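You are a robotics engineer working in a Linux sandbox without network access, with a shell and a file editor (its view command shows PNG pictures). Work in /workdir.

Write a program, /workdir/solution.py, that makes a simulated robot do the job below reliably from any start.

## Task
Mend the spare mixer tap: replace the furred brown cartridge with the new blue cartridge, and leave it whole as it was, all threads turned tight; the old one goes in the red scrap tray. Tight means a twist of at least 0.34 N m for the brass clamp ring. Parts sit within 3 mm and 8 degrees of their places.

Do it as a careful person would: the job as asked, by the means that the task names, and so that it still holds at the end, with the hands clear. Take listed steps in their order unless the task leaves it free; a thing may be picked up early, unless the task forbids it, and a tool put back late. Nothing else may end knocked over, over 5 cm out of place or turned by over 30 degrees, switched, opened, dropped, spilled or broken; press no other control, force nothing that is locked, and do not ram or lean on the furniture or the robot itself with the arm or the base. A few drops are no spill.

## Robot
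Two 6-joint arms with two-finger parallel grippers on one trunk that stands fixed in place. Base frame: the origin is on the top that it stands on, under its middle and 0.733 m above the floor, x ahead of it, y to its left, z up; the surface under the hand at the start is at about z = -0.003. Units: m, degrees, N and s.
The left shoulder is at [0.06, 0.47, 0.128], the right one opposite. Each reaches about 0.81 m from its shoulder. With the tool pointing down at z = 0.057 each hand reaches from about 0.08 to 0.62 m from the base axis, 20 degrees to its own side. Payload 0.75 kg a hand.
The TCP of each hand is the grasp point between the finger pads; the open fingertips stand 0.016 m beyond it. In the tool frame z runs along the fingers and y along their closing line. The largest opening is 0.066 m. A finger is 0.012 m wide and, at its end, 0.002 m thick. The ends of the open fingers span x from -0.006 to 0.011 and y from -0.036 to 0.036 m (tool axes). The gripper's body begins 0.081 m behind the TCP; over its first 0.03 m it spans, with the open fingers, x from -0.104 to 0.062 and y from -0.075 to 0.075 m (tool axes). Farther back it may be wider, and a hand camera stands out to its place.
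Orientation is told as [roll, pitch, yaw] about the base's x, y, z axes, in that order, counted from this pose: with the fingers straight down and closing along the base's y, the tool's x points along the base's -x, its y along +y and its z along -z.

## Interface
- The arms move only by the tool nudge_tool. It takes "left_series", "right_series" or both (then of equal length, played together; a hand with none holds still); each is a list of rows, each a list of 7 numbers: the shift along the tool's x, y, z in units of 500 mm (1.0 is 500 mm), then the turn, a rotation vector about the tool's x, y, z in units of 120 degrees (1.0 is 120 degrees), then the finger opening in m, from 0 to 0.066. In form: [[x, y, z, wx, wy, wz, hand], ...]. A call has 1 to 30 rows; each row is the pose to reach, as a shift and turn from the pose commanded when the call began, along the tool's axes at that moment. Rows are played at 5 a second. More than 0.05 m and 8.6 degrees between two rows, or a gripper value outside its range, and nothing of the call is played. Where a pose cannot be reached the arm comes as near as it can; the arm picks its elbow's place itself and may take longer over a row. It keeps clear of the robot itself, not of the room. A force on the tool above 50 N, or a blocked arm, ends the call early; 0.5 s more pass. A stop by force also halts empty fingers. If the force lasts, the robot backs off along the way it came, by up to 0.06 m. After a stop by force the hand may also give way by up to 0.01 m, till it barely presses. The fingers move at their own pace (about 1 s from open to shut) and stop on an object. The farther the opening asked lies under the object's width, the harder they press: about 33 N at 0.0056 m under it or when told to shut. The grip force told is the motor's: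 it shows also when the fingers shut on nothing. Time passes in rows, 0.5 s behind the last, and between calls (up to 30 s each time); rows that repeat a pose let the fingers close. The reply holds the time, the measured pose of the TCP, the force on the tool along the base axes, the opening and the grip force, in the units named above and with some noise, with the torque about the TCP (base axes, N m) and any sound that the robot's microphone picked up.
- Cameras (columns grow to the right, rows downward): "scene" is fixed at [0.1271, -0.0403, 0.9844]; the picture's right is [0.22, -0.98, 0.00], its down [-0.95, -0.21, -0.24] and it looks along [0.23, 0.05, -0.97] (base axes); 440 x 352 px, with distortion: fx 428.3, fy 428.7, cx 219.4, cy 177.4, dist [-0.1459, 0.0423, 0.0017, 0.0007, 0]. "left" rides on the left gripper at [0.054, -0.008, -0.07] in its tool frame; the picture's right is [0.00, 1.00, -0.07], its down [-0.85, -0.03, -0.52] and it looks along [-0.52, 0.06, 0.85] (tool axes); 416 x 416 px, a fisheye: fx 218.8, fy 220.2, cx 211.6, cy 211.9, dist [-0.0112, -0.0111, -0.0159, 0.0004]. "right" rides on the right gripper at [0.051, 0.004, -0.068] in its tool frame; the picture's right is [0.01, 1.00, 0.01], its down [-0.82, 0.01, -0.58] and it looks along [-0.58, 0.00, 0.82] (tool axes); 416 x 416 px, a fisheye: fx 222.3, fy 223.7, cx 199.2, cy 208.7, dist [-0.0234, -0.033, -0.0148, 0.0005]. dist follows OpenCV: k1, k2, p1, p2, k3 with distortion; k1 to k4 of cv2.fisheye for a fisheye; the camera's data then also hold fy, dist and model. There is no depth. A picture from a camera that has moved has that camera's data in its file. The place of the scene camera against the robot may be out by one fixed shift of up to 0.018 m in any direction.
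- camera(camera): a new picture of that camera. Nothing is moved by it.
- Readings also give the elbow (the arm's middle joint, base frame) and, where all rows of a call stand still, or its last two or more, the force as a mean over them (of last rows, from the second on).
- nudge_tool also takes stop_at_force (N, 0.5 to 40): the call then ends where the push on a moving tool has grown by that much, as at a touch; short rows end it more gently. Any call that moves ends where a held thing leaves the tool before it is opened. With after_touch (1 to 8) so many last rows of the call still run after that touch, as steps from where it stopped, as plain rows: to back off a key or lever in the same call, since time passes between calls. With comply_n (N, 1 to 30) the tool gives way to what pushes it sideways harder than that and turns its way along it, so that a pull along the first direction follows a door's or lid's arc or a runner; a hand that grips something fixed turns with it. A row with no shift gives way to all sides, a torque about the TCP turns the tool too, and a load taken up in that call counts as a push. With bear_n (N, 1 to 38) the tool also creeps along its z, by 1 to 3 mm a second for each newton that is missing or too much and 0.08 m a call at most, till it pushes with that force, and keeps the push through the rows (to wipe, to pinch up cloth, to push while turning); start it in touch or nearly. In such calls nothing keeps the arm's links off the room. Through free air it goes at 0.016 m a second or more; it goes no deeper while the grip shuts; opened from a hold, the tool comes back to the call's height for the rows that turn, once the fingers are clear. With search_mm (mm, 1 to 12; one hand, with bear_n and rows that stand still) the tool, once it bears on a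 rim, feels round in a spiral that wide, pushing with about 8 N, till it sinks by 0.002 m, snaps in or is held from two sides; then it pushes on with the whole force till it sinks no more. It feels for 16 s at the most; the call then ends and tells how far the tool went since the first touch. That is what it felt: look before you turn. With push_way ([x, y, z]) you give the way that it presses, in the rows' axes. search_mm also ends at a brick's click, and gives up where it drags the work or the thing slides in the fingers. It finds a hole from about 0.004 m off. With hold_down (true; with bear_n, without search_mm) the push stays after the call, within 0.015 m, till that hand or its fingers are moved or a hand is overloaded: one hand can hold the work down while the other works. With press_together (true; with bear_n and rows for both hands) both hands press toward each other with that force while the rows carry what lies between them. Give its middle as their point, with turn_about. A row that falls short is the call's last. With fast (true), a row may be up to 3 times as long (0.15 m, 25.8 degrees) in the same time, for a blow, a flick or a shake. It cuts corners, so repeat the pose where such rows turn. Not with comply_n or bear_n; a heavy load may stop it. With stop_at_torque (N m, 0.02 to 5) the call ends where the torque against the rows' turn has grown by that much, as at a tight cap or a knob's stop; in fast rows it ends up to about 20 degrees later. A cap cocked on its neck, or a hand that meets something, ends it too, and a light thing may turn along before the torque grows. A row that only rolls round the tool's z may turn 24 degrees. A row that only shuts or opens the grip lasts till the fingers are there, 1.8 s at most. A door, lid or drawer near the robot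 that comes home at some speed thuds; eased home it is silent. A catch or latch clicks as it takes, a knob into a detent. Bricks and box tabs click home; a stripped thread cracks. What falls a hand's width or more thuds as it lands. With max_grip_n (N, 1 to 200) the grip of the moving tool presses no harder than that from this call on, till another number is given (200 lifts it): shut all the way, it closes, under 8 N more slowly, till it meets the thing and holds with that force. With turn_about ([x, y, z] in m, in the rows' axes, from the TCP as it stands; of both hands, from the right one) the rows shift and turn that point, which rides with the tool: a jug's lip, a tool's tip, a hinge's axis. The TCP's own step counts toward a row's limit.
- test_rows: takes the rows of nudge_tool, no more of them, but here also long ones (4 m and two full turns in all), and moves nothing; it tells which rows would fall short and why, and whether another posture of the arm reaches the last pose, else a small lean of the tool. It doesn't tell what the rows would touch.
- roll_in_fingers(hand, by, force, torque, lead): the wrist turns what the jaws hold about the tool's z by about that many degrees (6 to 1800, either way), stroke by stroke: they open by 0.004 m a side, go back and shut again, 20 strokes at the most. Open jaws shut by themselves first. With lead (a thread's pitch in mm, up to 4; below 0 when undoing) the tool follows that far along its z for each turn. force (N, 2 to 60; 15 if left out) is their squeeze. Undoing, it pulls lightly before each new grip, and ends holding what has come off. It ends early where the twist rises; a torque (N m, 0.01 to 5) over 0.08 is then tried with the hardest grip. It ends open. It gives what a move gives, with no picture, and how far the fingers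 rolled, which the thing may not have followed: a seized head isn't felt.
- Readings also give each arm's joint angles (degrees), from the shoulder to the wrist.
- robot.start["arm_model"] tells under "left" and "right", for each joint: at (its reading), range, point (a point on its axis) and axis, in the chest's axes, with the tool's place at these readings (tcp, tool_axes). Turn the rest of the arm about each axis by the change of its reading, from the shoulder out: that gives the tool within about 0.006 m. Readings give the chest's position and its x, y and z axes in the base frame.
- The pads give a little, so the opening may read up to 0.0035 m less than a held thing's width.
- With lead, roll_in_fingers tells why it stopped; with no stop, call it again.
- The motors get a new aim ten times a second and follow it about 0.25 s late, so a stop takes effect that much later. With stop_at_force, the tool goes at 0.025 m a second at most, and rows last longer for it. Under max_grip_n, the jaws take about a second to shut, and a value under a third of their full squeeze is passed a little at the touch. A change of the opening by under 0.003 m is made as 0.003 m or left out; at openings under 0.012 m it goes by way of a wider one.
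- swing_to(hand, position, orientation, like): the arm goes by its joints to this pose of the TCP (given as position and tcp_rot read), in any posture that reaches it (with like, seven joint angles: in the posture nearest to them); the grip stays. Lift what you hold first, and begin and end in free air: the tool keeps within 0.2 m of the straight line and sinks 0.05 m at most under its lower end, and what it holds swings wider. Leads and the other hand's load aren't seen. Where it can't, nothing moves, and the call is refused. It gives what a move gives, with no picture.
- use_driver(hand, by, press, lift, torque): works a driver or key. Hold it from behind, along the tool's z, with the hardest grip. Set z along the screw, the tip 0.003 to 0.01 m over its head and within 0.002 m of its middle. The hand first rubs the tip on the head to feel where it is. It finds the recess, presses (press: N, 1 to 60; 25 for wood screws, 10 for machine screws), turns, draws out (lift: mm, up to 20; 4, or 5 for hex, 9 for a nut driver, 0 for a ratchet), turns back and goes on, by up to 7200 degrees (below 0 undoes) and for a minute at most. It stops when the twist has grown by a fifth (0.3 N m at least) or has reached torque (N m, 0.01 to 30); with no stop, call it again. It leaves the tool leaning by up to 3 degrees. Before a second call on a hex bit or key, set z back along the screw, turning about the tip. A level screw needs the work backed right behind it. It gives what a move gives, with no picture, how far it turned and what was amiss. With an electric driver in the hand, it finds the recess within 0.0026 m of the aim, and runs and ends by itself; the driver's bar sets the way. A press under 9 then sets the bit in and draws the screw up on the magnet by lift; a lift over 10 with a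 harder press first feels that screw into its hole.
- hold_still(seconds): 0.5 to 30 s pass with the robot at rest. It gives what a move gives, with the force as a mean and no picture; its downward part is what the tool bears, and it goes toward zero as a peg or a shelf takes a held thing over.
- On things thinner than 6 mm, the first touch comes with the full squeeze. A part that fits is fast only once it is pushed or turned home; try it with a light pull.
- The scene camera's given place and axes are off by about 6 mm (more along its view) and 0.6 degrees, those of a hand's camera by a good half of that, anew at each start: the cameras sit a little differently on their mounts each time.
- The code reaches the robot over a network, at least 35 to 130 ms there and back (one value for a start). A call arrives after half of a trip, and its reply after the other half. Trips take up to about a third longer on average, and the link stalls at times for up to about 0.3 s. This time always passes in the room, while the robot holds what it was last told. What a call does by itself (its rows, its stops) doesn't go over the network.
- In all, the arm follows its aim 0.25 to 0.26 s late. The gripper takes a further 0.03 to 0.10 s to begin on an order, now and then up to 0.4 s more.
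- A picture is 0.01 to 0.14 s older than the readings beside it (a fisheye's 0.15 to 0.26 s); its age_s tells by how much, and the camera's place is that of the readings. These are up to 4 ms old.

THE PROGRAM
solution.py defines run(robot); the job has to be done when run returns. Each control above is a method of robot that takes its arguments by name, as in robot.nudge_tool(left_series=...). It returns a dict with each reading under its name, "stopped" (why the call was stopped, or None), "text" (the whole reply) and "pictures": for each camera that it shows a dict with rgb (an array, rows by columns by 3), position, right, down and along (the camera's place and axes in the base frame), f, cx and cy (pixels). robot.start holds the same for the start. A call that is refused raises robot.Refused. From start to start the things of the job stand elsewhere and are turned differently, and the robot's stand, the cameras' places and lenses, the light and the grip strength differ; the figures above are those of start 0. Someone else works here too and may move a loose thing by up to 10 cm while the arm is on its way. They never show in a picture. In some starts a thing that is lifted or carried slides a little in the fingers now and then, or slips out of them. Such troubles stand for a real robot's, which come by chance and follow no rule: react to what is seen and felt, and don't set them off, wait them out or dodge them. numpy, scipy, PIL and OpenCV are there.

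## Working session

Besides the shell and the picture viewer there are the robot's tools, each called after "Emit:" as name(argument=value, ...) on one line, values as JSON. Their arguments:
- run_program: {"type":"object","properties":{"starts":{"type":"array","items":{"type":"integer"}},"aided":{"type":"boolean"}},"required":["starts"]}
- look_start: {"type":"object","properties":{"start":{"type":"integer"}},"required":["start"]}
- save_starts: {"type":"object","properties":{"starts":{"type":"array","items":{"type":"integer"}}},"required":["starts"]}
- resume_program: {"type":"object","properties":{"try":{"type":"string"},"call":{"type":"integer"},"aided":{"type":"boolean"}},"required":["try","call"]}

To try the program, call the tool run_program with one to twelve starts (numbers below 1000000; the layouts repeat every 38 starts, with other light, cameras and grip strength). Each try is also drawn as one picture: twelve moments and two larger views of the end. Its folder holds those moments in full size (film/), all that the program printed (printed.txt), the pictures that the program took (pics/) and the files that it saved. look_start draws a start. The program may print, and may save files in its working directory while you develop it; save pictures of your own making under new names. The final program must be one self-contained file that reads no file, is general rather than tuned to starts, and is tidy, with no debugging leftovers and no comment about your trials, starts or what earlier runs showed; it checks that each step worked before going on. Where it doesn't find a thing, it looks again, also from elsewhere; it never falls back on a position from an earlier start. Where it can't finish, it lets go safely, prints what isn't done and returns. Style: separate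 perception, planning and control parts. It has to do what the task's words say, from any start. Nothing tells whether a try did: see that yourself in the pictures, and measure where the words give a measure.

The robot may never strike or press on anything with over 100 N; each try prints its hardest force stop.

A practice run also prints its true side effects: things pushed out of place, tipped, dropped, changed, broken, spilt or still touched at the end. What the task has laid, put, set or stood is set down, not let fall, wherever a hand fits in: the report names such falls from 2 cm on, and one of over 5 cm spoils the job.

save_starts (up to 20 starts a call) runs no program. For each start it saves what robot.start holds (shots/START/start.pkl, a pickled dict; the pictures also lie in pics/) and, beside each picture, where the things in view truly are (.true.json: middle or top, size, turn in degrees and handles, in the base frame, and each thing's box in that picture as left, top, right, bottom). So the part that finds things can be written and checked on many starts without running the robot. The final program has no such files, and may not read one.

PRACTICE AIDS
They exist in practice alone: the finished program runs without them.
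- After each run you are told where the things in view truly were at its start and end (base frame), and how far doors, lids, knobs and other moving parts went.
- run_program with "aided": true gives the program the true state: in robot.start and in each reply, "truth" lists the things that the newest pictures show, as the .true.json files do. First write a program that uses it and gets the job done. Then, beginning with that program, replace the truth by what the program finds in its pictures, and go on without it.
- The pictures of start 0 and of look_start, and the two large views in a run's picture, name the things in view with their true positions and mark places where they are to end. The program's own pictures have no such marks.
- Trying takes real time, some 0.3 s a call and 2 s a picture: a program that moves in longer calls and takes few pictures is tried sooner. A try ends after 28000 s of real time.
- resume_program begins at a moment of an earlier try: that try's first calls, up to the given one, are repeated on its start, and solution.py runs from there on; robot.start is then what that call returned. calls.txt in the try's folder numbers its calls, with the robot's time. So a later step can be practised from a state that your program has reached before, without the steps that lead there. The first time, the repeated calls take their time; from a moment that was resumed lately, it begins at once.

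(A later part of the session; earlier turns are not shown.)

Emit:
run_program(starts=[116,121,126,127,128,129,130,131,132,133,134,135], aided=true)

```text
start 116: the program ran to its end; ended at 1360 s after 1179 calls; force stops 1, the hardest at 50 N; side effects: none; picture: runs/047_start116/film.png
truly, at the start (base frame, m): new blue cartridge middle [0.304, 0.251, 0.038], turned 81.0 degrees; chrome cover middle [0.327, 0.063, 0.102], turned -89.0 degrees; tap lever middle [0.295, 0.063, 0.144], turned -89.0 degrees; red scrap tray top [0.329, -0.144, 0.008], turned 82.0 degrees; spare mixer tap middle [0.296, 0.063, 0.05], turned -89.0 degrees; red scrap tray middle [0.329, -0.144, 0.015], turned 82.0 degrees; mixer work board middle [0.288, 0.07, -0.001], turned -98.0 degrees; mixer tap leaflet middle [0.572, -0.003, 0.129], turned -98.0 degrees
truly, at the end (base frame, m): chrome cover middle [0.328, 0.062, 0.102], turned -83.0 degrees; tap lever middle [0.296, 0.061, 0.144], turned -88.0 degrees; furred brown cartridge middle [0.333, -0.143, 0.042], turned -69.0 degrees; red scrap tray top [0.329, -0.145, 0.008], turned 82.0 degrees; red scrap tray middle [0.329, -0.145, 0.015], turned 82.0 degrees; spare mixer tap middle [0.297, 0.062, 0.05], turned -89.0 degrees; blue pyjama top middle [0.44, 0.612, 0.031], its own corners (two of the hem, then the upper outer ends) [[0.433, 0.533, 0.001], [0.435, 0.606, 0.001], [0.544, 0.646, 0.0], [0.356, 0.569, 0.0]], the middle of its top edge [0.475, 0.692, 0.004], 21% lying open; mixer work board middle [0.288, 0.07, -0.001], turned -99.0 degrees; pyjama basket middle [0.449, 0.608, 0.04], turned -8.0 degrees
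The cartridge is replaced and the tap is whole again.

start 121: the program ran to its end; ended at 1485 s after 1303 calls; force stops 1, the hardest at 50 N; side effects: none; picture: runs/047_start121/film.png
truly, at the start (base frame, m): new blue cartridge middle [0.324, 0.188, 0.039], turned -117.0 degrees; chrome cover middle [0.369, 0.012, 0.1], turned -79.0 degrees; tap lever middle [0.339, 0.006, 0.14], turned -79.0 degrees; red scrap tray top [0.422, -0.178, 0.01], turned 87.0 degrees; spare mixer tap middle [0.34, 0.007, 0.05], turned -79.0 degrees; mixer work board middle [0.336, 0.021, 0.002], turned -85.0 degrees; red scrap tray middle [0.422, -0.178, 0.017], turned 87.0 degrees; mixer tap leaflet middle [0.606, 0.071, 0.129], turned -83.0 degrees
truly, at the end (base frame, m): chrome cover middle [0.37, 0.012, 0.1], turned -73.0 degrees; tap lever middle [0.34, 0.006, 0.14], turned -79.0 degrees; furred brown cartridge middle [0.422, -0.179, 0.043], turned -50.0 degrees; red scrap tray top [0.423, -0.179, 0.01], turned 87.0 degrees; blue pyjama top middle [0.353, 0.584, 0.034], its own corners (two of the hem, then the upper outer ends) [[0.365, 0.505, 0.003], [0.35, 0.576, 0.003], [0.447, 0.642, 0.003], [0.282, 0.522, 0.003]], the middle of its top edge [0.368, 0.67, 0.007], 21% lying open; pyjama basket middle [0.363, 0.581, 0.043], turned 5.0 degrees; red scrap tray middle [0.423, -0.179, 0.017], turned 87.0 degrees; spare mixer tap middle [0.341, 0.006, 0.05], turned -79.0 degrees
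The cartridge is replaced and the tap is whole again.

start 126: the program ran to its end; ended at 1272 s after 1127 calls; force stops 0; side effects: none; picture: runs/047_start126/film.png
truly, at the start (base frame, m): new blue cartridge middle [0.307, 0.253, 0.038], turned 26.0 degrees; chrome cover middle [0.347, 0.142, 0.105], turned -72.0 degrees; tap lever middle [0.315, 0.131, 0.148], turned -72.0 degrees; red scrap tray top [0.386, -0.083, 0.006], turned 94.0 degrees; spare mixer tap middle [0.316, 0.131, 0.05], turned -72.0 degrees; mixer work board middle [0.316, 0.12, -0.003], turned -86.0 degrees; mixer tap leaflet middle [0.604, 0.229, 0.131], turned -86.0 degrees
truly, at the end (base frame, m): chrome cover middle [0.346, 0.142, 0.105], turned -71.0 degrees; tap lever middle [0.314, 0.131, 0.148], turned -71.0 degrees; furred brown cartridge middle [0.386, -0.083, 0.042], turned -69.0 degrees; red scrap tray top [0.386, -0.083, 0.006], turned 94.0 degrees; spare mixer tap middle [0.316, 0.132, 0.05], turned -72.0 degrees; mixer work board middle [0.316, 0.119, -0.003], turned -86.0 degrees; red scrap tray middle [0.386, -0.083, 0.013], turned 94.0 degrees; mixer tap leaflet middle [0.604, 0.229, 0.131], turned -86.0 degrees; blue pyjama top middle [0.351, 0.681, 0.028], its own corners (two of the hem, then the upper outer ends) [[0.36, 0.602, -0.002], [0.348, 0.674, -0.002], [0.446, 0.737, -0.003], [0.277, 0.621, -0.003]], the middle of its top edge [0.368, 0.767, 0.001], 21% lying open; pyjama basket middle [0.36, 0.679, 0.034], turned 4.0 degrees
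The cartridge is replaced and the tap is whole again.

start 127: the program ran to its end; ended at 1362 s after 1181 calls; force stops 1, the hardest at 50 N; side effects: none; picture: runs/047_start127/film.png
truly, at the start (base frame, m): new blue cartridge middle [0.457, 0.16, 0.04], turned 143.0 degrees; chrome cover middle [0.353, 0.006, 0.107], turned -95.0 degrees; tap lever middle [0.32, 0.009, 0.15], turned -95.0 degrees; red scrap tray top [0.324, -0.199, 0.008], turned 76.0 degrees; spare mixer tap middle [0.321, 0.009, 0.052], turned -95.0 degrees; red scrap tray middle [0.324, -0.199, 0.015], turned 76.0 degrees; mixer work board middle [0.316, 0.015, -0.001], turned -104.0 degrees; mixer tap leaflet middle [0.59, -0.056, 0.121], turned -108.0 degrees
truly, at the end (base frame, m): chrome cover middle [0.356, 0.01, 0.107], turned -95.0 degrees; tap lever middle [0.322, 0.012, 0.15], turned -94.0 degrees; furred brown cartridge middle [0.324, -0.2, 0.044], turned -46.0 degrees; red scrap tray top [0.325, -0.199, 0.008], turned 76.0 degrees; red scrap tray middle [0.325, -0.199, 0.015], turned 76.0 degrees; blue pyjama top middle [0.516, 0.541, 0.031], its own corners (two of the hem, then the upper outer ends) [[0.502, 0.463, 0.001], [0.511, 0.535, 0.0], [0.624, 0.565, 0.0], [0.429, 0.506, 0.0]], the middle of its top edge [0.559, 0.617, 0.004], 21% lying open; pyjama basket middle [0.525, 0.536, 0.038], turned -14.0 degrees; spare mixer tap middle [0.323, 0.012, 0.052], turned -95.0 degrees
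The cartridge is replaced and the tap is whole again.

start 128: the program ran to its end; ended at 1924 s after 1843 calls; force stops 0; side effects: none; picture: runs/047_start128/film.png
truly, at the start (base frame, m): new blue cartridge middle [0.423, 0.055, 0.033], turned -28.0 degrees; chrome cover middle [0.328, -0.078, 0.097], turned -87.0 degrees; tap lever middle [0.296, -0.08, 0.138], turned -87.0 degrees; red scrap tray top [0.363, -0.269, 0.002], turned -96.0 degrees; blue pyjama top middle [0.377, 0.495, 0.026], its own corners (two of the hem, then the upper outer ends) [[0.38, 0.415, -0.004], [0.374, 0.488, -0.005], [0.477, 0.542, -0.005], [0.299, 0.441, -0.005]], the middle of its top edge [0.402, 0.578, -0.001], 21% lying open; pyjama basket middle [0.387, 0.491, 0.032], turned -1.0 degrees; spare mixer tap middle [0.297, -0.08, 0.045], turned -87.0 degrees; red scrap tray middle [0.363, -0.269, 0.009], turned -96.0 degrees; mixer work board middle [0.295, -0.062, -0.006], turned -91.0 degrees; mixer tap leaflet middle [0.59, -0.038, 0.113], turned -97.0 degrees
truly, at the end (base frame, m): brass clamp ring middle [0.367, -0.066, 0.096], turned 77.0 degrees; chrome cover middle [0.367, -0.066, 0.097], turned -81.0 degrees; tap lever middle [0.334, -0.066, 0.137], turned -90.0 degrees; furred brown cartridge middle [0.365, -0.27, 0.037], turned -60.0 degrees; red scrap tray top [0.363, -0.269, 0.002], turned -96.0 degrees; red scrap tray middle [0.363, -0.269, 0.009], turned -96.0 degrees; blue pyjama top middle [0.377, 0.495, 0.026], its own corners (two of the hem, then the upper outer ends) [[0.38, 0.415, -0.004], [0.374, 0.488, -0.005], [0.477, 0.542, -0.005], [0.299, 0.441, -0.005]], the middle of its top edge [0.402, 0.578, -0.001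], 21% lying open; pyjama basket middle [0.387, 0.491, 0.032], turned -1.0 degrees; spare mixer tap middle [0.336, -0.066, 0.045], turned -90.0 degrees; mixer work board middle [0.296, -0.062, -0.006], turned -91.0 degrees
The cartridge is replaced and the tap is whole again.

start 129: the program ran to its end; ended at 1612 s after 1263 calls; force stops 1, the hardest at 50 N; side effects: none; picture: runs/047_start129/film.png
truly, at the start (base frame, m): new blue cartridge middle [0.361, 0.101, 0.038], turned -123.0 degrees; chrome cover middle [0.397, -0.087, 0.099], turned -75.0 degrees; tap lever middle [0.367, -0.095, 0.139], turned -75.0 degrees; red scrap tray top [0.443, -0.309, 0.008], turned 100.0 degrees; blue pyjama top middle [0.341, 0.482, 0.031], its own corners (two of the hem, then the upper outer ends) [[0.357, 0.405, 0.001], [0.339, 0.475, 0.001], [0.432, 0.545, 0.001], [0.273, 0.417, 0.001]], the middle of its top edge [0.352, 0.569, 0.005], 21% lying open; pyjama basket middle [0.351, 0.481, 0.039], turned 8.0 degrees; spare mixer tap middle [0.368, -0.095, 0.049], turned -75.0 degrees; mixer work board middle [0.351, -0.08, 0.0], turned -82.0 degrees; red scrap tray middle [0.443, -0.309, 0.015], turned 100.0 degrees; mixer tap leaflet middle [0.64, 0.015, 0.134], turned -83.0 degrees
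truly, at the end (base frame, m): chrome cover middle [0.398, -0.094, 0.099], turned -68.0 degrees; tap lever middle [0.367, -0.101, 0.139], turned -77.0 degrees; furred brown cartridge middle [0.441, -0.309, 0.041], turned -67.0 degrees; red scrap tray top [0.443, -0.309, 0.008], turned 100.0 degrees; blue pyjama top middle [0.341, 0.482, 0.031], its own corners (two of the hem, then the upper outer ends) [[0.357, 0.405, 0.001], [0.339, 0.475, 0.001], [0.432, 0.545, 0.001], [0.273, 0.417, 0.001]], the middle of its top edge [0.352, 0.569, 0.005], 21% lying open; pyjama basket middle [0.351, 0.481, 0.039], turned 8.0 degrees; red scrap tray middle [0.443, -0.309, 0.015], turned 100.0 degrees; spare mixer tap middle [0.369, -0.1, 0.049], turned -78.0 degrees; mixer work board middle [0.352, -0.08, 0.0], turned -82.0 degrees
DROP lever at [-112.  -132.4   44.3] y-11.2 t0.2 
Note: lever dropped.
The cartridge is replaced and the tap is whole again.

start 130: the program ran to its end; ended at 1744 s after 1505 calls; force stops 2, the hardest at 50 N; side effects: none; picture: runs/047_start130/film.png
truly, at the start (base frame, m): new blue cartridge middle [0.462, 0.153, 0.03], turned -129.0 degrees; chrome cover middle [0.355, 0.0, 0.088], turned -93.0 degrees; tap lever middle [0.326, 0.002, 0.125], turned -93.0 degrees; red scrap tray top [0.352, -0.213, 0.003], turned 88.0 degrees; spare mixer tap middle [0.327, 0.002, 0.041], turned -93.0 degrees; red scrap tray middle [0.352, -0.213, 0.01], turned 88.0 degrees; mixer work board middle [0.321, 0.013, -0.005], turned -102.0 degrees; mixer tap leaflet middle [0.589, -0.126, 0.129], turned -99.0 degrees
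truly, at the end (base frame, m): chrome cover middle [0.354, -0.003, 0.088], turned -93.0 degrees; tap lever middle [0.325, 0.001, 0.125], turned -97.0 degrees; furred brown cartridge middle [0.353, -0.216, 0.034], turned -48.0 degrees; red scrap tray top [0.352, -0.214, 0.003], turned 88.0 degrees; red scrap tray middle [0.352, -0.214, 0.01], turned 88.0 degrees; blue pyjama top middle [0.509, 0.544, 0.026], its own corners (two of the hem, then the upper outer ends) [[0.496, 0.465, -0.004], [0.504, 0.537, -0.004], [0.615, 0.571, -0.004], [0.422, 0.506, -0.004]], the middle of its top edge [0.549, 0.621, 0.0], 21% lying open; pyjama basket middle [0.517, 0.539, 0.031], turned -12.0 degrees; mixer tap leaflet middle [0.589, -0.126, 0.129], turned -99.0 degrees
The cartridge is replaced and the tap is whole again.

start 131: the program ran to its end; ended at 1341 s after 1177 calls; force stops 1, the hardest at 50 N; side effects: none; picture: runs/047_start131/film.png
truly, at the start (base frame, m): new blue cartridge middle [0.299, 0.148, 0.034], turned 154.0 degrees; chrome cover middle [0.338, 0.024, 0.095], turned -87.0 degrees; tap lever middle [0.307, 0.022, 0.135], turned -87.0 degrees; red scrap tray top [0.356, -0.209, 0.006], turned 23.0 degrees; spare mixer tap middle [0.308, 0.022, 0.046], turned -87.0 degrees; mixer work board middle [0.303, 0.03, -0.003], turned -94.0 degrees; red scrap tray middle [0.356, -0.209, 0.013], turned 23.0 degrees; mixer tap leaflet middle [0.581, 0.028, 0.115], turned -95.0 degrees
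truly, at the end (base frame, m): chrome cover middle [0.337, 0.024, 0.095], turned -87.0 degrees; tap lever middle [0.307, 0.022, 0.135], turned -86.0 degrees; furred brown cartridge middle [0.354, -0.212, 0.039], turned -49.0 degrees; red scrap tray top [0.356, -0.209, 0.006], turned 23.0 degrees; red scrap tray middle [0.356, -0.209, 0.013], turned 23.0 degrees; blue pyjama top middle [0.414, 0.581, 0.028], its own corners (two of the hem, then the upper outer ends) [[0.413, 0.502, -0.003], [0.41, 0.575, -0.003], [0.516, 0.623, -0.003], [0.333, 0.532, -0.003]], the middle of its top edge [0.443, 0.664, 0.001], 21% lying open; pyjama basket middle [0.423, 0.578, 0.032], turned -4.0 degrees; spare mixer tap middle [0.308, 0.023, 0.046], turned -87.0 degrees; mixer work board middle [0.303, 0.03, -0.003], turned -94.0 degrees
The cartridge is replaced and the tap is whole again.

start 132: the program ran to its end; ended at 1623 s after 1453 calls; force stops 0; side effects: none; picture: runs/047_start132/film.png
truly, at the start (base frame, m): new blue cartridge middle [0.3, 0.159, 0.034], turned -136.0 degrees; chrome cover middle [0.293, -0.04, 0.096], turned -118.0 degrees; tap lever middle [0.265, -0.025, 0.136], turned -118.0 degrees; red scrap tray top [0.279, -0.233, 0.004], turned 77.0 degrees; spare mixer tap middle [0.266, -0.025, 0.045], turned -118.0 degrees; red scrap tray middle [0.279, -0.233, 0.011], turned 77.0 degrees; mixer work board middle [0.271, -0.004, -0.005], turned -103.0 degrees; mixer tap leaflet middle [0.543, -0.024, 0.117], turned -101.0 degrees
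truly, at the end (base frame, m): new blue cartridge middle [0.293, -0.041, 0.104], turned 62.0 degrees; brass clamp ring middle [0.293, -0.041, 0.096], turned 139.0 degrees; chrome cover middle [0.293, -0.041, 0.096], turned -118.0 degrees; tap lever middle [0.265, -0.026, 0.136], turned -118.0 degrees; furred brown cartridge middle [0.279, -0.233, 0.038], turned -44.0 degrees; red scrap tray top [0.279, -0.233, 0.004], turned 77.0 degrees; red scrap tray middle [0.279, -0.233, 0.011], turned 77.0 degrees; blue pyjama top middle [0.467, 0.523, 0.026], its own corners (two of the hem, then the upper outer ends) [[0.453, 0.445, -0.004], [0.462, 0.517, -0.004], [0.574, 0.549, -0.004], [0.38, 0.487, -0.004]], the middle of its top edge [0.509, 0.6, 0.0], 21% lying open; pyjama basket middle [0.475, 0.518, 0.033], turned -13.0 degrees; spare mixer tap middle [0.267, -0.027, 0.045], turned -119.0 degrees
The cartridge is replaced and the tap is whole again.

start 133: the program ran to its end; ended at 1467 s after 1324 calls; force stops 1, the hardest at 50 N; side effects: none; picture: runs/047_start133/film.png
truly, at the start (base frame, m): new blue cartridge middle [0.319, 0.125, 0.033], turned -105.0 degrees; chrome cover middle [0.384, -0.014, 0.095], turned -106.0 degrees; tap lever middle [0.354, -0.005, 0.134], turned -106.0 degrees; red scrap tray top [0.407, -0.27, 0.003], turned 141.0 degrees; spare mixer tap middle [0.355, -0.006, 0.044], turned -106.0 degrees; red scrap tray middle [0.407, -0.27, 0.01], turned 141.0 degrees; mixer work board middle [0.355, -0.033, -0.005], turned -89.0 degrees; mixer tap leaflet middle [0.634, -0.089, 0.127], turned -89.0 degrees
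truly, at the end (base frame, m): new blue cartridge middle [0.392, -0.022, 0.102], turned 75.0 degrees; brass clamp ring middle [0.393, -0.021, 0.094], turned 95.0 degrees; chrome cover middle [0.393, -0.021, 0.095], turned -109.0 degrees; tap lever middle [0.363, -0.011, 0.134], turned -110.0 degrees; furred brown cartridge middle [0.406, -0.269, 0.037], turned -61.0 degrees; red scrap tray top [0.407, -0.27, 0.003], turned 141.0 degrees; red scrap tray middle [0.407, -0.27, 0.01], turned 141.0 degrees; blue pyjama top middle [0.417, 0.526, 0.027], its own corners (two of the hem, then the upper outer ends) [[0.423, 0.447, -0.003], [0.414, 0.519, -0.003], [0.515, 0.577, -0.004], [0.341, 0.47, -0.004]], the middle of its top edge [0.439, 0.61, 0.0], 21% lying open; pyjama basket middle [0.426, 0.523, 0.036], turned 1.0 degrees
The cartridge is replaced and the tap is whole again.

start 134: the program ran to its end; ended at 1774 s after 1582 calls; force stops 3, the hardest at 50 N; side effects: none; picture: runs/047_start134/film.png
truly, at the start (base frame, m): new blue cartridge middle [0.421, 0.176, 0.041], turned 153.0 degrees; chrome cover middle [0.331, 0.031, 0.104], turned -80.0 degrees; tap lever middle [0.299, 0.026, 0.145], turned -80.0 degrees; red scrap tray top [0.384, -0.162, 0.011], turned -9.0 degrees; spare mixer tap middle [0.3, 0.026, 0.053], turned -80.0 degrees; mixer work board middle [0.3, 0.04, 0.002], turned -84.0 degrees; mixer tap leaflet middle [0.577, 0.076, 0.134], turned -82.0 degrees; red scrap tray middle [0.384, -0.162, 0.018], turned -9.0 degrees
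truly, at the end (base frame, m): chrome cover middle [0.331, 0.03, 0.104], turned -80.0 degrees; tap lever middle [0.3, 0.025, 0.145], turned -79.0 degrees; furred brown cartridge middle [0.377, -0.16, 0.045], turned -74.0 degrees; red scrap tray top [0.384, -0.162, 0.011], turned -9.0 degrees; blue pyjama top middle [0.315, 0.603, 0.033], its own corners (two of the hem, then the upper outer ends) [[0.328, 0.524, 0.003], [0.313, 0.595, 0.003], [0.409, 0.661, 0.003], [0.244, 0.54, 0.003]], the middle of its top edge [0.33, 0.689, 0.007], 21% lying open; red scrap tray middle [0.384, -0.162, 0.018], turned -9.0 degrees; pyjama basket middle [0.325, 0.6, 0.039], turned 6.0 degrees; spare mixer tap middle [0.301, 0.025, 0.053], turned -80.0 degrees; mixer work board middle [0.301, 0.04, 0.002], turned -84.0 degrees
The cartridge is replaced and the tap is whole again.

start 135: the program ran to its end; ended at 1393 s after 1164 calls; force stops 1, the hardest at 50 N; side effects: none; picture: runs/047_start135/film.png
truly, at the start (base frame, m): new blue cartridge middle [0.366, 0.099, 0.034], turned 5.0 degrees; chrome cover middle [0.38, -0.051, 0.097], turned -84.0 degrees; tap lever middle [0.349, -0.054, 0.137], turned -84.0 degrees; red scrap tray top [0.379, -0.269, 0.005], turned -20.0 degrees; spare mixer tap middle [0.35, -0.054, 0.046], turned -84.0 degrees; red scrap tray middle [0.379, -0.269, 0.012], turned -20.0 degrees; mixer work board middle [0.344, -0.044, -0.004], turned -93.0 degrees; mixer tap leaflet middle [0.628, -0.018, 0.127], turned -91.0 degrees
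truly, at the end (base frame, m): new blue cartridge middle [0.381, -0.053, 0.104], turned -84.0 degrees; brass clamp ring middle [0.38, -0.053, 0.096], turned -95.0 degrees; chrome cover middle [0.38, -0.053, 0.097], turned -84.0 degrees; tap lever middle [0.349, -0.057, 0.137], turned -83.0 degrees; furred brown cartridge middle [0.38, -0.27, 0.038], turned -58.0 degrees; red scrap tray top [0.38, -0.269, 0.005], turned -20.0 degrees; red scrap tray middle [0.38, -0.269, 0.012], turned -20.0 degrees; blue pyjama top middle [0.444, 0.51, 0.028], its own corners (two of the hem, then the upper outer ends) [[0.444, 0.43, -0.003], [0.44, 0.503, -0.003], [0.544, 0.554, -0.003], [0.364, 0.459, -0.003]], the middle of its top edge [0.471, 0.593, 0.001], 21% lying open; pyjama basket middle [0.453, 0.506, 0.033], turned -3.0 degrees; spare mixer tap middle [0.35, -0.056, 0.046], turned -84.0 degrees; mixer work board middle [0.344, -0.044, -0.004], turned -93.0 degrees
The cartridge is replaced and the tap is whole again.
```

```bash
cd /workdir; ls; wc -l src/*.py; cat rec.sh sec.sh mk.sh; ls runs 2>/dev/null | tail -5
```

```text
dev
drops.py
dropset.py
ed.py
fset.py
lib.py
lv.py
mk.sh
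mont.py
pics
plot.py
rec.sh
rs.py
runs
sec.sh
shots
shp.py
solution.py
src
src_v1
src_v2
src_v3
src_v4
src_v5
start0
sw.py
t1.py
t10.py
t11.py
t12.py
t13.py
t14.py
t15.py
t16.py
t17.py
t18.py
t19.py
t2.py
t20.py
t21.py
t22.py
t23.py
t24.py
t25.py
t26.py
t27.py
t28.py
t29.py
t3.py
t30.py
t31.py
t4.py
t5.py
t6.py
t7.py
t8.py
t9.py
tl.py
v
   289 src/a_model.py
   147 src/b_view.py
   294 src/c_scene.py
   266 src/d_parts.py
   190 src/e_plan.py
   211 src/f_hand.py
   583 src/g_job.py
   171 src/z_debug.py
  2151 total
#!/bin/bash
# rec.sh RUN START [width]: the recovery lines of a debug log
grep "^==\| X \|FALLEN\|ONTAP\|changed\|PICK\|PLACE\|grip \|still.*False\|!!\|DROP\|Stopped\|SHORT\|Trace" /workdir/runs/$(printf %03d $1)_start$2/dbg.txt | sed 's/  */ /g; s/\[ /[/g' | cut -c1-${3:-170}
#!/bin/bash
# sec.sh RUN START 'section text' [width]: print one step of a debug log
awk -v k="$3" '/^==/{on=index($0,k)>0} on' /workdir/runs/$(printf %03d $1)_start$2/dbg.txt | grep -v "^   tray None\|standing new cartridge None" | sed 's/  */ /g; s/\[ /[/g' | cut -c1-${4:-230}
#!/bin/bash
# mk.sh [d [stop-step]] : build solution.py, with the debugging wrapper if asked
cd /workdir; cat src/[a-y]_*.py > solution.py
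if [ "$1" = d ]; then cat src/z_debug.py >> solution.py; [ -n "$2" ] && echo "_STOP = '$2'" >> solution.py; fi
python -c "import solution"
047_start131
047_start132
047_start133
047_start134
047_start135
```

```bash
cd /workdir; cat src/g_job.py
```

```text
# ======================================================================================
# The job
# ======================================================================================

TRIES = 4
SURVEY_HEIGHT = 0.225
SEARCH_HEIGHT = 0.2
STROKE = 240
FIRM_TWIST, ENOUGH_TWIST = 0.62, 0.5      # N m at the wrist, of which its own friction takes about 0.1
RISE_PER_STROKE = 1 * MM
# Offsets at which a part is offered to the tap: x and y in mm, and the lever's yaw.
SEARCH_PATTERN = [(0, 0, 0), (0, 0, -3), (0, 0, 3), (1, 0, 0), (-1, 0, 0), (0, 1, 0), (0, -1, 0), (2, 0, -5),
                  (-2, 0, 5), (1.3, 1.3, 2), (-1.3, -1.3, -2), (1.3, -1.3, -2), (-1.3, 1.3, 2)]


class Job:
    def __init__(self, robot):
        self.left, self.right = self.hands = Hand(robot, "left"), Hand(robot, "right")
        self.troubles = (Failure, robot.Refused)
        self.scene = self.maps = self.worker = self.active = None

    def steps(self):
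        return [("look over the work", self.look_over),
                ("take off the lever", lambda: self.carry(self.worker, LEVER, self.park)),
                ("take off the cover", lambda: self.carry(self.worker, COVER, self.park)),
                ("undo the clamp ring", self.undo_ring),
                ("lay the clamp ring aside", lambda: self.carry(self.worker, RING, self.park)),
                ("put the old cartridge in the tray", lambda: self.carry(self.right, OLD, self.scrap)),
                ("put in the new cartridge", lambda: self.carry(self.left, NEW, self.fit)),
                ("turn the new cartridge onto its key", self.key_cartridge),
                ("screw on the clamp ring", self.clamp_cartridge),
                ("put on the cover", lambda: self.carry(self.worker, COVER, self.fit)),
                ("put on the lever", lambda: self.carry(self.worker, LEVER, self.fit)),
                ("see that the old cartridge is still in the tray", lambda: self.carry(self.right, OLD, self.scrap)),
                ("take the hands away", lambda: self.use(None))]

    # ---- Looking and getting about

    def look_over(self):
        """Find the tap, the board, the tray and the new cartridge, and map the ground for later searches."""
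        shots, sightings = [], []
        for hand in self.hands:
            hand.arm.errors = np.zeros(9)
            hand.relax()
            self.rest(hand)
        for hand in self.hands:
            self.use(hand)
            shots += self.take_survey_pictures(hand, sightings)
        scene = self.scene = survey(shots)
        for view, *_ in shots:
            self.update_loose_things(view)
        self.worker = self.hands_near(scene.tap.p)[0]
        for _ in range(2):
            self.maps = [ground_map(scene.without(NEW), view) for view in self.tour()]
            if scene.tray and NEW in scene.loose:
                return
        raise Failure(f"the {'new cartridge' if scene.tray else 'scrap tray'} was not found")

    def take_survey_pictures(self, hand, sightings):
        """Aim the camera at the tap from several sides, homing in on where it has been sighted."""
        shots, mounts = [], []
        for k, (aside, roll) in enumerate([(0, 0), (0.09, 0), (0, -100), (0, 100), (-0.09, 0)] * 3):
            target = np.median(sightings, axis=0) if sightings else np.array([0.32, (0, 0.12, -0.12)[k % 3], 0])
            hand.move(viewpoint(hand.arm, target, SURVEY_HEIGHT, aside, roll))
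            view = hand.picture()
            mounts.append(hand.mount.gap(calibrate_mount(view, hand.mount, hand.width)))
            middle = register(view)
            if middle is not None:
                sightings.append(middle)
                if flat_length(middle - target) < 50 * MM:
                    shots.append((view, hand.arm, hand.joints))
            if len(shots) == 5:
                hand.mount = hand.mount.moved(*np.median(mounts, axis=0).reshape(2, 3))
                return [(*shot, hand.mount) for shot in shots]
        raise Failure("the tap was not found")

    def look(self, hand):
        """Take a picture and correct from it where the hand is and how its part sits in it."""
        view = hand.picture()
        if hand.held:
            hand.in_hand = measure_held(view, hand.held, self.scene.scale, hand.pose, hand.in_hand)[0] or hand.in_hand
            view.hidden |= view.cover(self.scene.placed(hand.held.pieces, hand.part_pose), 3)
        track(self.scene, view)
        hand.arm.learn(hand.joints, view.pose @ hand.mount.inverse)
        return view

    def look_at(self, place, slant=0):
        """Look at a place with the nearer hand, from above or slantwise from one side."""
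        hand, height = self.hands_near(place)[0], self.scene.level + SEARCH_HEIGHT - place[2]
        self.go_over(hand, viewpoint(hand.arm, place, height, height * np.tan(np.radians(slant))))
        view = self.look(hand)
        self.update_loose_things(view)
        return view

    def tour(self):
        return [self.look_at(place) for place in lookouts(self.scene)]

    def update_loose_things(self, view):
        scene = self.scene
        scene.tray, scene.tray_sides = find_tray(scene, view) or (scene.tray, scene.tray_sides)
        if NEW not in [*scene.fitted, self.left.held, self.right.held]:
            pose = find_new_cartridge(scene, view)
            if pose:
                scene.loose[NEW] = pose

    def still_there(self, view, part):
        """Tells whether a loose part shows near its known pose, and corrects that."""
        known = self.scene.loose[part]
        fits = [refit(self.scene, view, part, known)]
        if fits[0][1] < CLEARLY_SEEN:
            fits.append(refit(self.scene, view, part, known, 6))
        pose = best_fit(fits, JUST_SEEN if known.tilt < 10 else FAINTLY_SEEN)[0]
        self.scene.loose[part] = pose or known
        return bool(pose)

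    def search(self, part):
        """Look for a lost part, and for any other that is no longer where it was; tells whether it was found."""
        scene, overview = self.scene, self.tour()

        def views_of(place):
            return [self.look_at(place, slant) for slant in (-20, 20)]

        def nearest(place):
            return sorted(overview, key=lambda view: flat_length(view.pose.p - place))[:2]

        last_seen = [scene.loose.pop(other).p for other, pose in list(scene.loose.items())
                     if other is part or not any(self.still_there(view, other) for view in nearest(pose.p))]
        known, lost, fits = scene.without(part), [other for other in PARTS if not scene.knows(other)], []
        for place in spaced(changed_places(known, self.maps, overview)[:4] + last_seen, 20 * MM):
            views = views_of(place) + nearest(place)
            fits += [(other, *find_fallen(known, views, other, place)) for other in lost]
        if all(other.entry < part.entry for other in scene.fitted):
            fits.append((part, *find_on_tap(known, views_of(scene.on_axis(part.entry).p), part)))
        for other, pose in likeliest(scene, fits).items():
            scene.put(other, pose)
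        return scene.knows(part)

    def seek(self, part):
        """Make sure where a part is that is not known to sit on the tap."""
        if part in self.scene.loose and self.still_there(self.look_at(self.scene.loose[part].p), part):
            return
        if not any(self.search(part) for _ in range(2)):
            raise Failure(f"the {part.name} was not found")

    def hands_near(self, place):
        return sorted(self.hands, key=lambda hand: hand.arm.bearing(place)[0])

    def rest(self, hand):
        hand.move(Pose(tool_axes(-30 * hand.outward), [0.27, 0.36 * hand.outward, 0.29]))

    def use(self, hand):
        """Clear the work of the other hand."""
        if self.active not in (None, hand):
            self.rise(self.active)
            self.rest(self.active)
        self.active = hand

    def lifted(self, hand, pose, extra=0):
        """The pose above this one at which the fingers and their part pass over everything."""
        if hand.held and 180 - hand.in_hand.tilt > EASY_LEAN + 5:
            extra = 45 * MM
        height = max(0, travel_level(self.scene) + extra - pose(hand.tip)[2]) if self.scene else 0
        if height > 0.25 * hand.arm.bearing(pose.p)[0] and within_reach(hand.arm, pose.raised(height)):
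            return pose.raised(height)
        return hand.over(pose, height)

    def rise(self, hand, extra=0):
        above = self.lifted(hand, hand.pose, extra)
        if hand.height_above(above) < -4 * MM:
            hand.move(above)

    def go_over(self, hand, pose):
        self.use(hand)
        self.rise(hand)
        hand.move(self.lifted(hand, pose))

    def line_up(self, hand, goal):
        """Hover over a goal on the tap; the goal is a function, as each picture may shift it."""
        for _ in range(3):
            aimed = goal()
            self.go_over(hand, aimed)
            self.look(hand)
            if np.linalg.norm(goal().p - aimed.p) < 4 * MM:
                break
        hand.settle(goal(), 1 * MM)

    def let_go(self, hand, part):
        """Open the fingers and draw them up off a part."""
        hand.set_fingers(opening_for(self.scene, part))
        hand.slide(hand.pose.raised((part.height - part.tips) * self.scene.scale), 7 * MM, force=15)

    def back_off(self, mishap):
        """Open the fingers that have lost a part and lift them over wherever it may stand."""
        print(f"Note: {mishap}.")
        self.active.set_fingers(FULL_OPENING)
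        self.rise(self.active, 50 * MM)

    def inspect(self, hand, part):
        """Correct how a part sits on the tap from a picture; tells whether it was seen."""
        scene = self.scene
        shape, doubt = part, (0.5, 0.5, 3, 0.7, 0.7, 5 if part is LEVER else 0)
        if part in (OLD, NEW):
            shape, doubt = SUNK, (0.7, 0.7, 5, 1.5, 1.5, 12)
        view, seat = self.look(hand), scene.on_axis(part.seat)
        pose, share = fit_outline([view], shape, scene.scale, seat @ scene.fitted[part], doubt)
        if share > JUST_SEEN:
            scene.fitted[part] = seat.inverse @ pose
        return share > JUST_SEEN

    def height_of(self, part):
        """The nominal height at which a part sits on the tap."""
        return part.seat + self.scene.fitted[part].p[2] / self.scene.scale

    # ---- Taking and setting down

    def reach_round(self, hand, part, height, yaw, lean=0):
        """Bring the open fingers down on both sides of a part on the tap; tells whether they got there."""
        def goal():
            return grasp_pose(self.scene, part, self.scene.on_axis(height).p, yaw, lean)

        hand.set_fingers(FULL_OPENING)
        self.line_up(hand, goal)
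        for above in (part.height - part.tips + 6 * MM, 0):
            if not hand.slide(goal().raised(above * self.scene.scale), 5 * MM, force=8):
                return False
            self.look(hand)
            hand.settle(goal(), 0.6 * MM)
        return True

    def lift_off(self, hand):
        """Draw the held part gently up off the tap; tells whether it came."""
        part = hand.held
        offset = self.scene.fitted.pop(part)
        if not hand.slide(hand.pose.raised(part.entry - part.seat), 3 * MM, force=7 if part is RING else 12):
            self.scene.fitted[part] = offset
            return False
        hand.slide(self.lifted(hand, hand.pose), 5 * MM, force=15)
        self.look(hand)
        return True

    def take_from_tap(self, hand, part):
        """Work a part loose by short hard pulls, with a fresh grip for each, and lift it off, if it is there."""
        scene, height, misses = self.scene, self.height_of(part), 0
        yaw, lean = tap_grasp(scene, hand.arm, part)
        reached = self.reach_round(hand, part, height, yaw, lean)
        for _ in range(3 * TRIES):
            if not reached or misses == TRIES:
                self.let_go(hand, part)
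                self.rise(hand)
                return scene.forget(part)
            if part in (OLD, NEW):
                self.inspect(hand, part)
            if hand.grip(part, scene.scale):
                hand.take_over(part, scene.on_axis(part.seat) @ scene.fitted[part])
                hand.slide(hand.pose.raised(5 * MM), 3 * MM, force=45)
                if self.lift_off(hand):
                    return
                hand.press(1)
            else:
                misses += 1
            hand.set_fingers(FULL_OPENING)
            self.look(hand)
            hand.home_in(grasp_pose(scene, part, scene.on_axis(height + misses * 2.5 * MM).p, yaw, lean))
        raise Failure(f"the {part.name} does not come off")

    def take_loose(self, fitter, part):
        """Pick a loose part up, or, if it lies badly for that, bring it a step nearer to standing free."""
        pose = self.scene.loose[part]
        for purpose in (FIT, STAND_UP, LAY_DOWN, SHIFT):
            for hand in [fitter] if purpose == FIT else self.hands_near(pose.p):
                grasp = best_grasp(self.scene, hand.arm, part, pose, purpose)
                if grasp:
                    if self.pick_up(hand, part, grasp) and purpose != FIT:
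                        self.park(hand, fitter)
                    return
        for hand in self.hands_near(pose.p):
            path = best_push(self.scene, hand.arm, part, pose)
            if path:
                return self.push_free(hand, part, path)
        raise Failure(f"the {part.name} lies where no hand can take it")

    def close_in(self, hand, part, goal):
        """Bring the fingers in line with a goal at a loose part, just above it; tells whether it is still there."""
        scene = self.scene
        self.go_over(hand, goal())
        if not self.still_there(self.look(hand), part):
            return False
        close = hand.over(goal(), scene.body(part, scene.loose[part])[:, 2].max() + 15 * MM - goal()(hand.tip)[2])
        if scene.board_margin(close.p) > 0:
            hand.move(close)
        else:
            hand.move(hand.over(goal(), 90 * MM))
            hand.slide(close, 5 * MM, force=8)
        if not self.still_there(self.look(hand), part):
            return False
        hand.settle(goal(), 1 * MM)
        return True

    def push_free(self, hand, part, path):
        """Set the shut fingers down behind a part and push it slowly along a path."""
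        hand.set_fingers(0.0)
        if self.close_in(hand, part, lambda: path[0]):
            hand.slide(path[0], 3 * MM)
            held_up = max(0, hand.height_above(path[0]))
            if held_up < part.radius * self.scene.scale:
                for tool in path[1:]:
                    hand.move(tool.raised(held_up))
            hand.slide(hand.pose.raised(30 * MM), 5 * MM, force=15)
            self.scene.forget(part)
        self.rise(hand)
        hand.set_fingers(FULL_OPENING)

    def pick_up(self, hand, part, grasp):
        """Shut the fingers on a loose part, watching it on the way; tells whether they hold it."""
        scene = self.scene

        def goal():
            return scene.loose[part] @ grasp

        hand.set_fingers(opening_for(scene, part))
        if not self.close_in(hand, part, goal):
            return False
        if hand.slide(goal(), 5 * MM, force=8) or hand.height_above(goal()) < 7 * MM:
            view = self.look(hand)
            if self.still_there(view, part):
                hand.home_in(goal())
                pose = scene.loose.pop(part)
                if hand.grip(part, scene.scale):
                    hand.take_over(part, with_slot_known(view, scene.scale, pose) if part is NEW else pose)
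                    return True
        self.let_go(hand, part)
        return False

    def set_down(self, hand, place):
        """Lower the held part onto a place and let go, if it gets there; tells whether it did."""
        scene, part = self.scene, hand.held
        hand.move(hand.over(place @ hand.in_hand.inverse, 30 * MM))
        self.look(hand)
        goal = place @ hand.in_hand.inverse
        hand.settle(goal, 3 * MM)
        hand.slide(goal.raised(-18 * MM), 3 * MM)
        if abs(hand.height_above(goal)) > 14 * MM:
            self.rise(hand)
            return False
        scene.loose[part] = scene.at_rest(part, hand.part_pose, 45)
        self.let_go(hand, part)
        return True

    def park(self, hand, fitter=None):
        """Set the held part down on the board; tells whether it is then seen there."""
        scene, part, blocked = self.scene, hand.held, []
        for _ in range(TRIES):
            place = parking_place(scene, hand.arm, part, hand.in_hand, (fitter or hand).arm, blocked)
            self.go_over(hand, place @ hand.in_hand.inverse)
            self.update_loose_things(self.look(hand))
            if is_free(scene, part, place) and self.set_down(hand, place):
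                return self.still_there(self.look(hand), part)
            blocked.append(place.p)
        raise Failure(f"the {part.name} could not be set down")

    def scrap(self, hand):
        """Set the held part down in the tray; tells whether it is then seen there."""
        scene, part = self.scene, hand.held
        for _ in range(TRIES):
            before = scene.tray.p
            self.go_over(hand, tray_place(scene, hand.arm, hand.in_hand) @ hand.in_hand.inverse)
            self.update_loose_things(self.look(hand))
            if flat_length(scene.tray.p - before) < 10 * MM:
                return (self.set_down(hand, tray_place(scene, hand.arm, hand.in_hand))
                        and self.still_there(self.look(hand), part) and scene.in_tray(part))
        return False

    def carry(self, hand, part, deliver):
        """Take a part from wherever it is and deliver it, starting again after a mishap."""
        scene = self.scene
        for _ in range(3 * TRIES):
            try:
                if not hand.held:
                    if part not in scene.fitted:
                        self.seek(part)
                    if part is OLD and scene.in_tray(part):
                        return
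                    (self.take_from_tap if part in scene.fitted else self.take_loose)(hand, part)
                if hand.held and deliver(hand):
                    return
            except Dropped as mishap:
                self.back_off(mishap)
                scene.forget(part)
        raise Failure(f"the {part.name} could not be brought to its place")

    # ---- Work on the tap

    def fit(self, hand):
        """Lower the held part onto the tap, feeling for the way in, and press it home."""
        scene, part = self.scene, hand.held
        tool_yaw = tap_grasp(scene, hand.arm, part)[0]

        def goal(height=part.seat, offset=(0, 0, 0)):
            tool = hand.in_hand.inverse
            yaw = scene.tap.yaw + offset[2] if part is LEVER else tool_yaw - tool.yaw
            return upright(scene.tap([offset[0] * MM, offset[1] * MM, height * scene.scale]), yaw) @ tool

        self.line_up(hand, goal)
        hand.sound = None
        for offset in SEARCH_PATTERN:
            hand.slide(goal(part.entry + 8 * MM), 4 * MM, force=8)
            self.look(hand)
            hand.settle(goal(part.entry, offset), 0.4 * MM)
            hand.slide(goal(part.seat - 5 * MM, offset), 2 * MM)
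            if hand.height_above(goal(part.inside)) < 0:
                break
        else:
            return False
        if part in (COVER, LEVER):
            hand.snap_in(hand.height_above(goal(part.seat - 3 * MM)), 32)
        if part is NEW:
            hand.press(9)
        scene.fitted[part] = scene.on_axis(part.seat).inverse @ hand.part_pose
        self.let_go(hand, part)
        self.inspect(hand, part)
        return part not in (COVER, LEVER) or hand.sound == "snap" or self.press_home(hand, part)

    def press_home(self, hand, part):
        """Push with the fingertips on the top of a part that sits on the tap; tells whether it snaps in."""
        scene = self.scene
        tool = Pose(tool_axes(*tap_grasp(scene, hand.arm, part)))

        def goal(above=0):
            return Pose(tool.R, scene.on_axis(self.height_of(part) + part.height + above).p - tool(hand.tip))

        hand.slide(goal(8 * MM), 4 * MM, force=15)
        hand.set_fingers(1.2 * part.radius * scene.scale)
        self.look(hand)
        hand.settle(goal(), 0.7 * MM)
        snapped = hand.snap_in(25 * MM, 42)
        hand.relax()
        hand.slide(goal(8 * MM), 4 * MM, force=15)
        return snapped

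    def face_tap(self, hand, part, height):
        """Bring the open fingers round a part with the wrist on the tap's axis."""
        if not any(self.reach_round(hand, part, height, hand.arm.bearing(self.scene.tap.p)[1]) for _ in range(TRIES)):
            raise Failure(f"the fingers do not get round the {part.name}")

    def regrip(self, hand, part, height, angle):
        """Turn the open fingers to this angle from their middle and shut them on a part on the tap."""
        scene = self.scene
        middle = hand.arm.bearing(scene.tap.p)[1]
        for _ in range(TRIES):
            hand.set_fingers(FULL_OPENING)
            hand.roll(angle - wrap(hand.pose.yaw - middle))
            self.look(hand)
            hand.home_in(Pose(tool_axes(middle + angle), scene.on_axis(height + part.tips).p + FINGERTIPS[0, 2] * UP))
            if hand.grip(part, scene.scale):
                return
            height += np.copysign(3 * MM, hand.width - 2 * part.radius * scene.scale)
        raise Failure(f"the fingers did not find the {part.name}")

    def crack_ring(self, hand):
        """Loosen the held ring, bearing down so that the tap stays put."""
        for force in (12, 25, 40):
            before = self.scene.tap.yaw
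            hand.press(force)
            hand.roll(24, pace=4)
            hand.relax()
            self.look(hand)
            if self.scene.tap.yaw - before < 6:
                return
            hand.roll(before - self.scene.tap.yaw, pace=4)
        raise Failure("the clamp ring does not come loose")

    def undo_ring(self):
        """Unscrew the ring stroke by stroke till it lifts off."""
        hand = self.worker
        self.face_tap(hand, RING, RING.seat + RISE_PER_STROKE)
        for stroke in range(1, 13):
            risen = min(stroke * RISE_PER_STROKE, RING_TRAVEL)
            self.regrip(hand, RING, RING.seat + risen, -STROKE / 2)
            if stroke == 1:
                self.crack_ring(hand)
            hand.roll(STROKE)
            if risen == RING_TRAVEL:
                hand.take_over(RING, self.scene.on_axis(RING.seat + risen))
                try:
                    if self.lift_off(hand):
                        return
                except Dropped as mishap:
                    return self.back_off(mishap)
        raise Failure("the clamp ring does not come off its thread")

    def tighten_ring(self):
        """Screw the ring down till it is tight; tells whether it has then come all the way."""
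        hand, force = self.worker, 5
        self.face_tap(hand, RING, RING.seat + RING_TRAVEL)
        for stroke in range(12):
            self.regrip(hand, RING, RING.seat + max(RING_TRAVEL - stroke * RISE_PER_STROKE, 2 * MM), STROKE / 2)
            before = self.scene.tap.yaw
            if stroke == 0:
                hand.press(2)
            if not hand.roll(-STROKE, pace=12 if stroke < 3 else 4, stop_at_torque=0.2):
                if self.nip_up(hand, force):
                    self.let_go(hand, RING)
                    self.inspect(hand, RING)
                    return stroke > 3 or self.height_of(RING) < RING.seat + 2 * MM
                self.look(hand)
                if self.scene.tap.yaw < before - 3:
                    force += 10
        raise Failure("the clamp ring does not get tight")

    def clamp_cartridge(self):
        """Screw the ring on; if it binds too high up, take it off and seat the cartridge again."""
        for _ in range(2):
            if RING not in self.scene.fitted:
                self.carry(self.worker, RING, self.fit)
            if self.tighten_ring():
                return
            self.undo_ring()
            self.carry(self.worker, RING, self.park)
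            self.key_cartridge()
        raise Failure("the clamp ring does not go all the way down")

    def nip_up(self, hand, force):
        """Turn the held ring on by small steps, bearing down; tells whether it became tight."""
        hand.press(force)
        twists = []
        while len(twists) < 10 and max(twists, default=0) < FIRM_TWIST:
            hand.roll(-1.5)
            twists.append(hand.twist)
        return max(twists) >= FIRM_TWIST or sorted(twists)[-3] >= ENOUGH_TWIST

    def key_cartridge(self):
        """Turn the new cartridge till its slot lies over the key in the bore, and press it home."""
        hand, fitted = self.worker, self.scene.fitted
        self.face_tap(hand, SUNK, self.height_of(NEW))
        self.inspect(hand, NEW)
        for aim in (0, 0, 4, -4, 90, 90, 94, 86, 0, 8, -8):
            angle = wrap(aim - fitted[NEW].yaw, 180)
            if abs(angle) > 1.5:
                self.regrip(hand, SUNK, self.height_of(NEW), -angle)
                hand.roll(angle, pace=6)
                hand.set_fingers(FULL_OPENING)
                fitted[NEW] = upright(fitted[NEW].p, fitted[NEW].yaw + angle)
                self.inspect(hand, NEW)
                if abs(wrap(aim - fitted[NEW].yaw, 180)) > 2.5 and abs(angle) > 10:
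                    continue
            self.regrip(hand, COLLAR, self.height_of(NEW), 0)
            hand.press(34)
            hand.set_fingers(FULL_OPENING)
            fitted[NEW] = upright(KEY_HEIGHT / 2 * UP, fitted[NEW].yaw)
            if self.inspect(hand, NEW) and fitted[NEW].p[2] < 0.6 * KEY_HEIGHT:
                return self.let_go(hand, SUNK)
        raise Failure("the new cartridge does not find its key")

    def attempt(self, step):
        """Tells whether a step was done; if not, whatever is held is put down and the hands are taken away."""
        try:
            step()
            return True
        except self.troubles as trouble:
            print(f"Note: {trouble}.")
        hand = self.active or self.left
        with suppress(*self.troubles):
            if hand.held and hand.held not in self.scene.fitted:
                self.park(hand)
        with suppress(*self.troubles):
            if hand.held:
                hand.slide(hand.pose.raised(-0.3), 4 * MM)
        with suppress(*self.troubles):
            hand.set_fingers(FULL_OPENING)
            self.use(None)
        return False


def run(robot):
    job = Job(robot)
    steps = job.steps()
    for done, (_, step) in enumerate(steps):
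        if not any(job.attempt(step) for _ in range(3)):
            print(f"Stopped. Not done: {', '.join(name for name, _ in steps[done:])}.")
            return
    print("The cartridge is replaced and the tap is whole again.")
```

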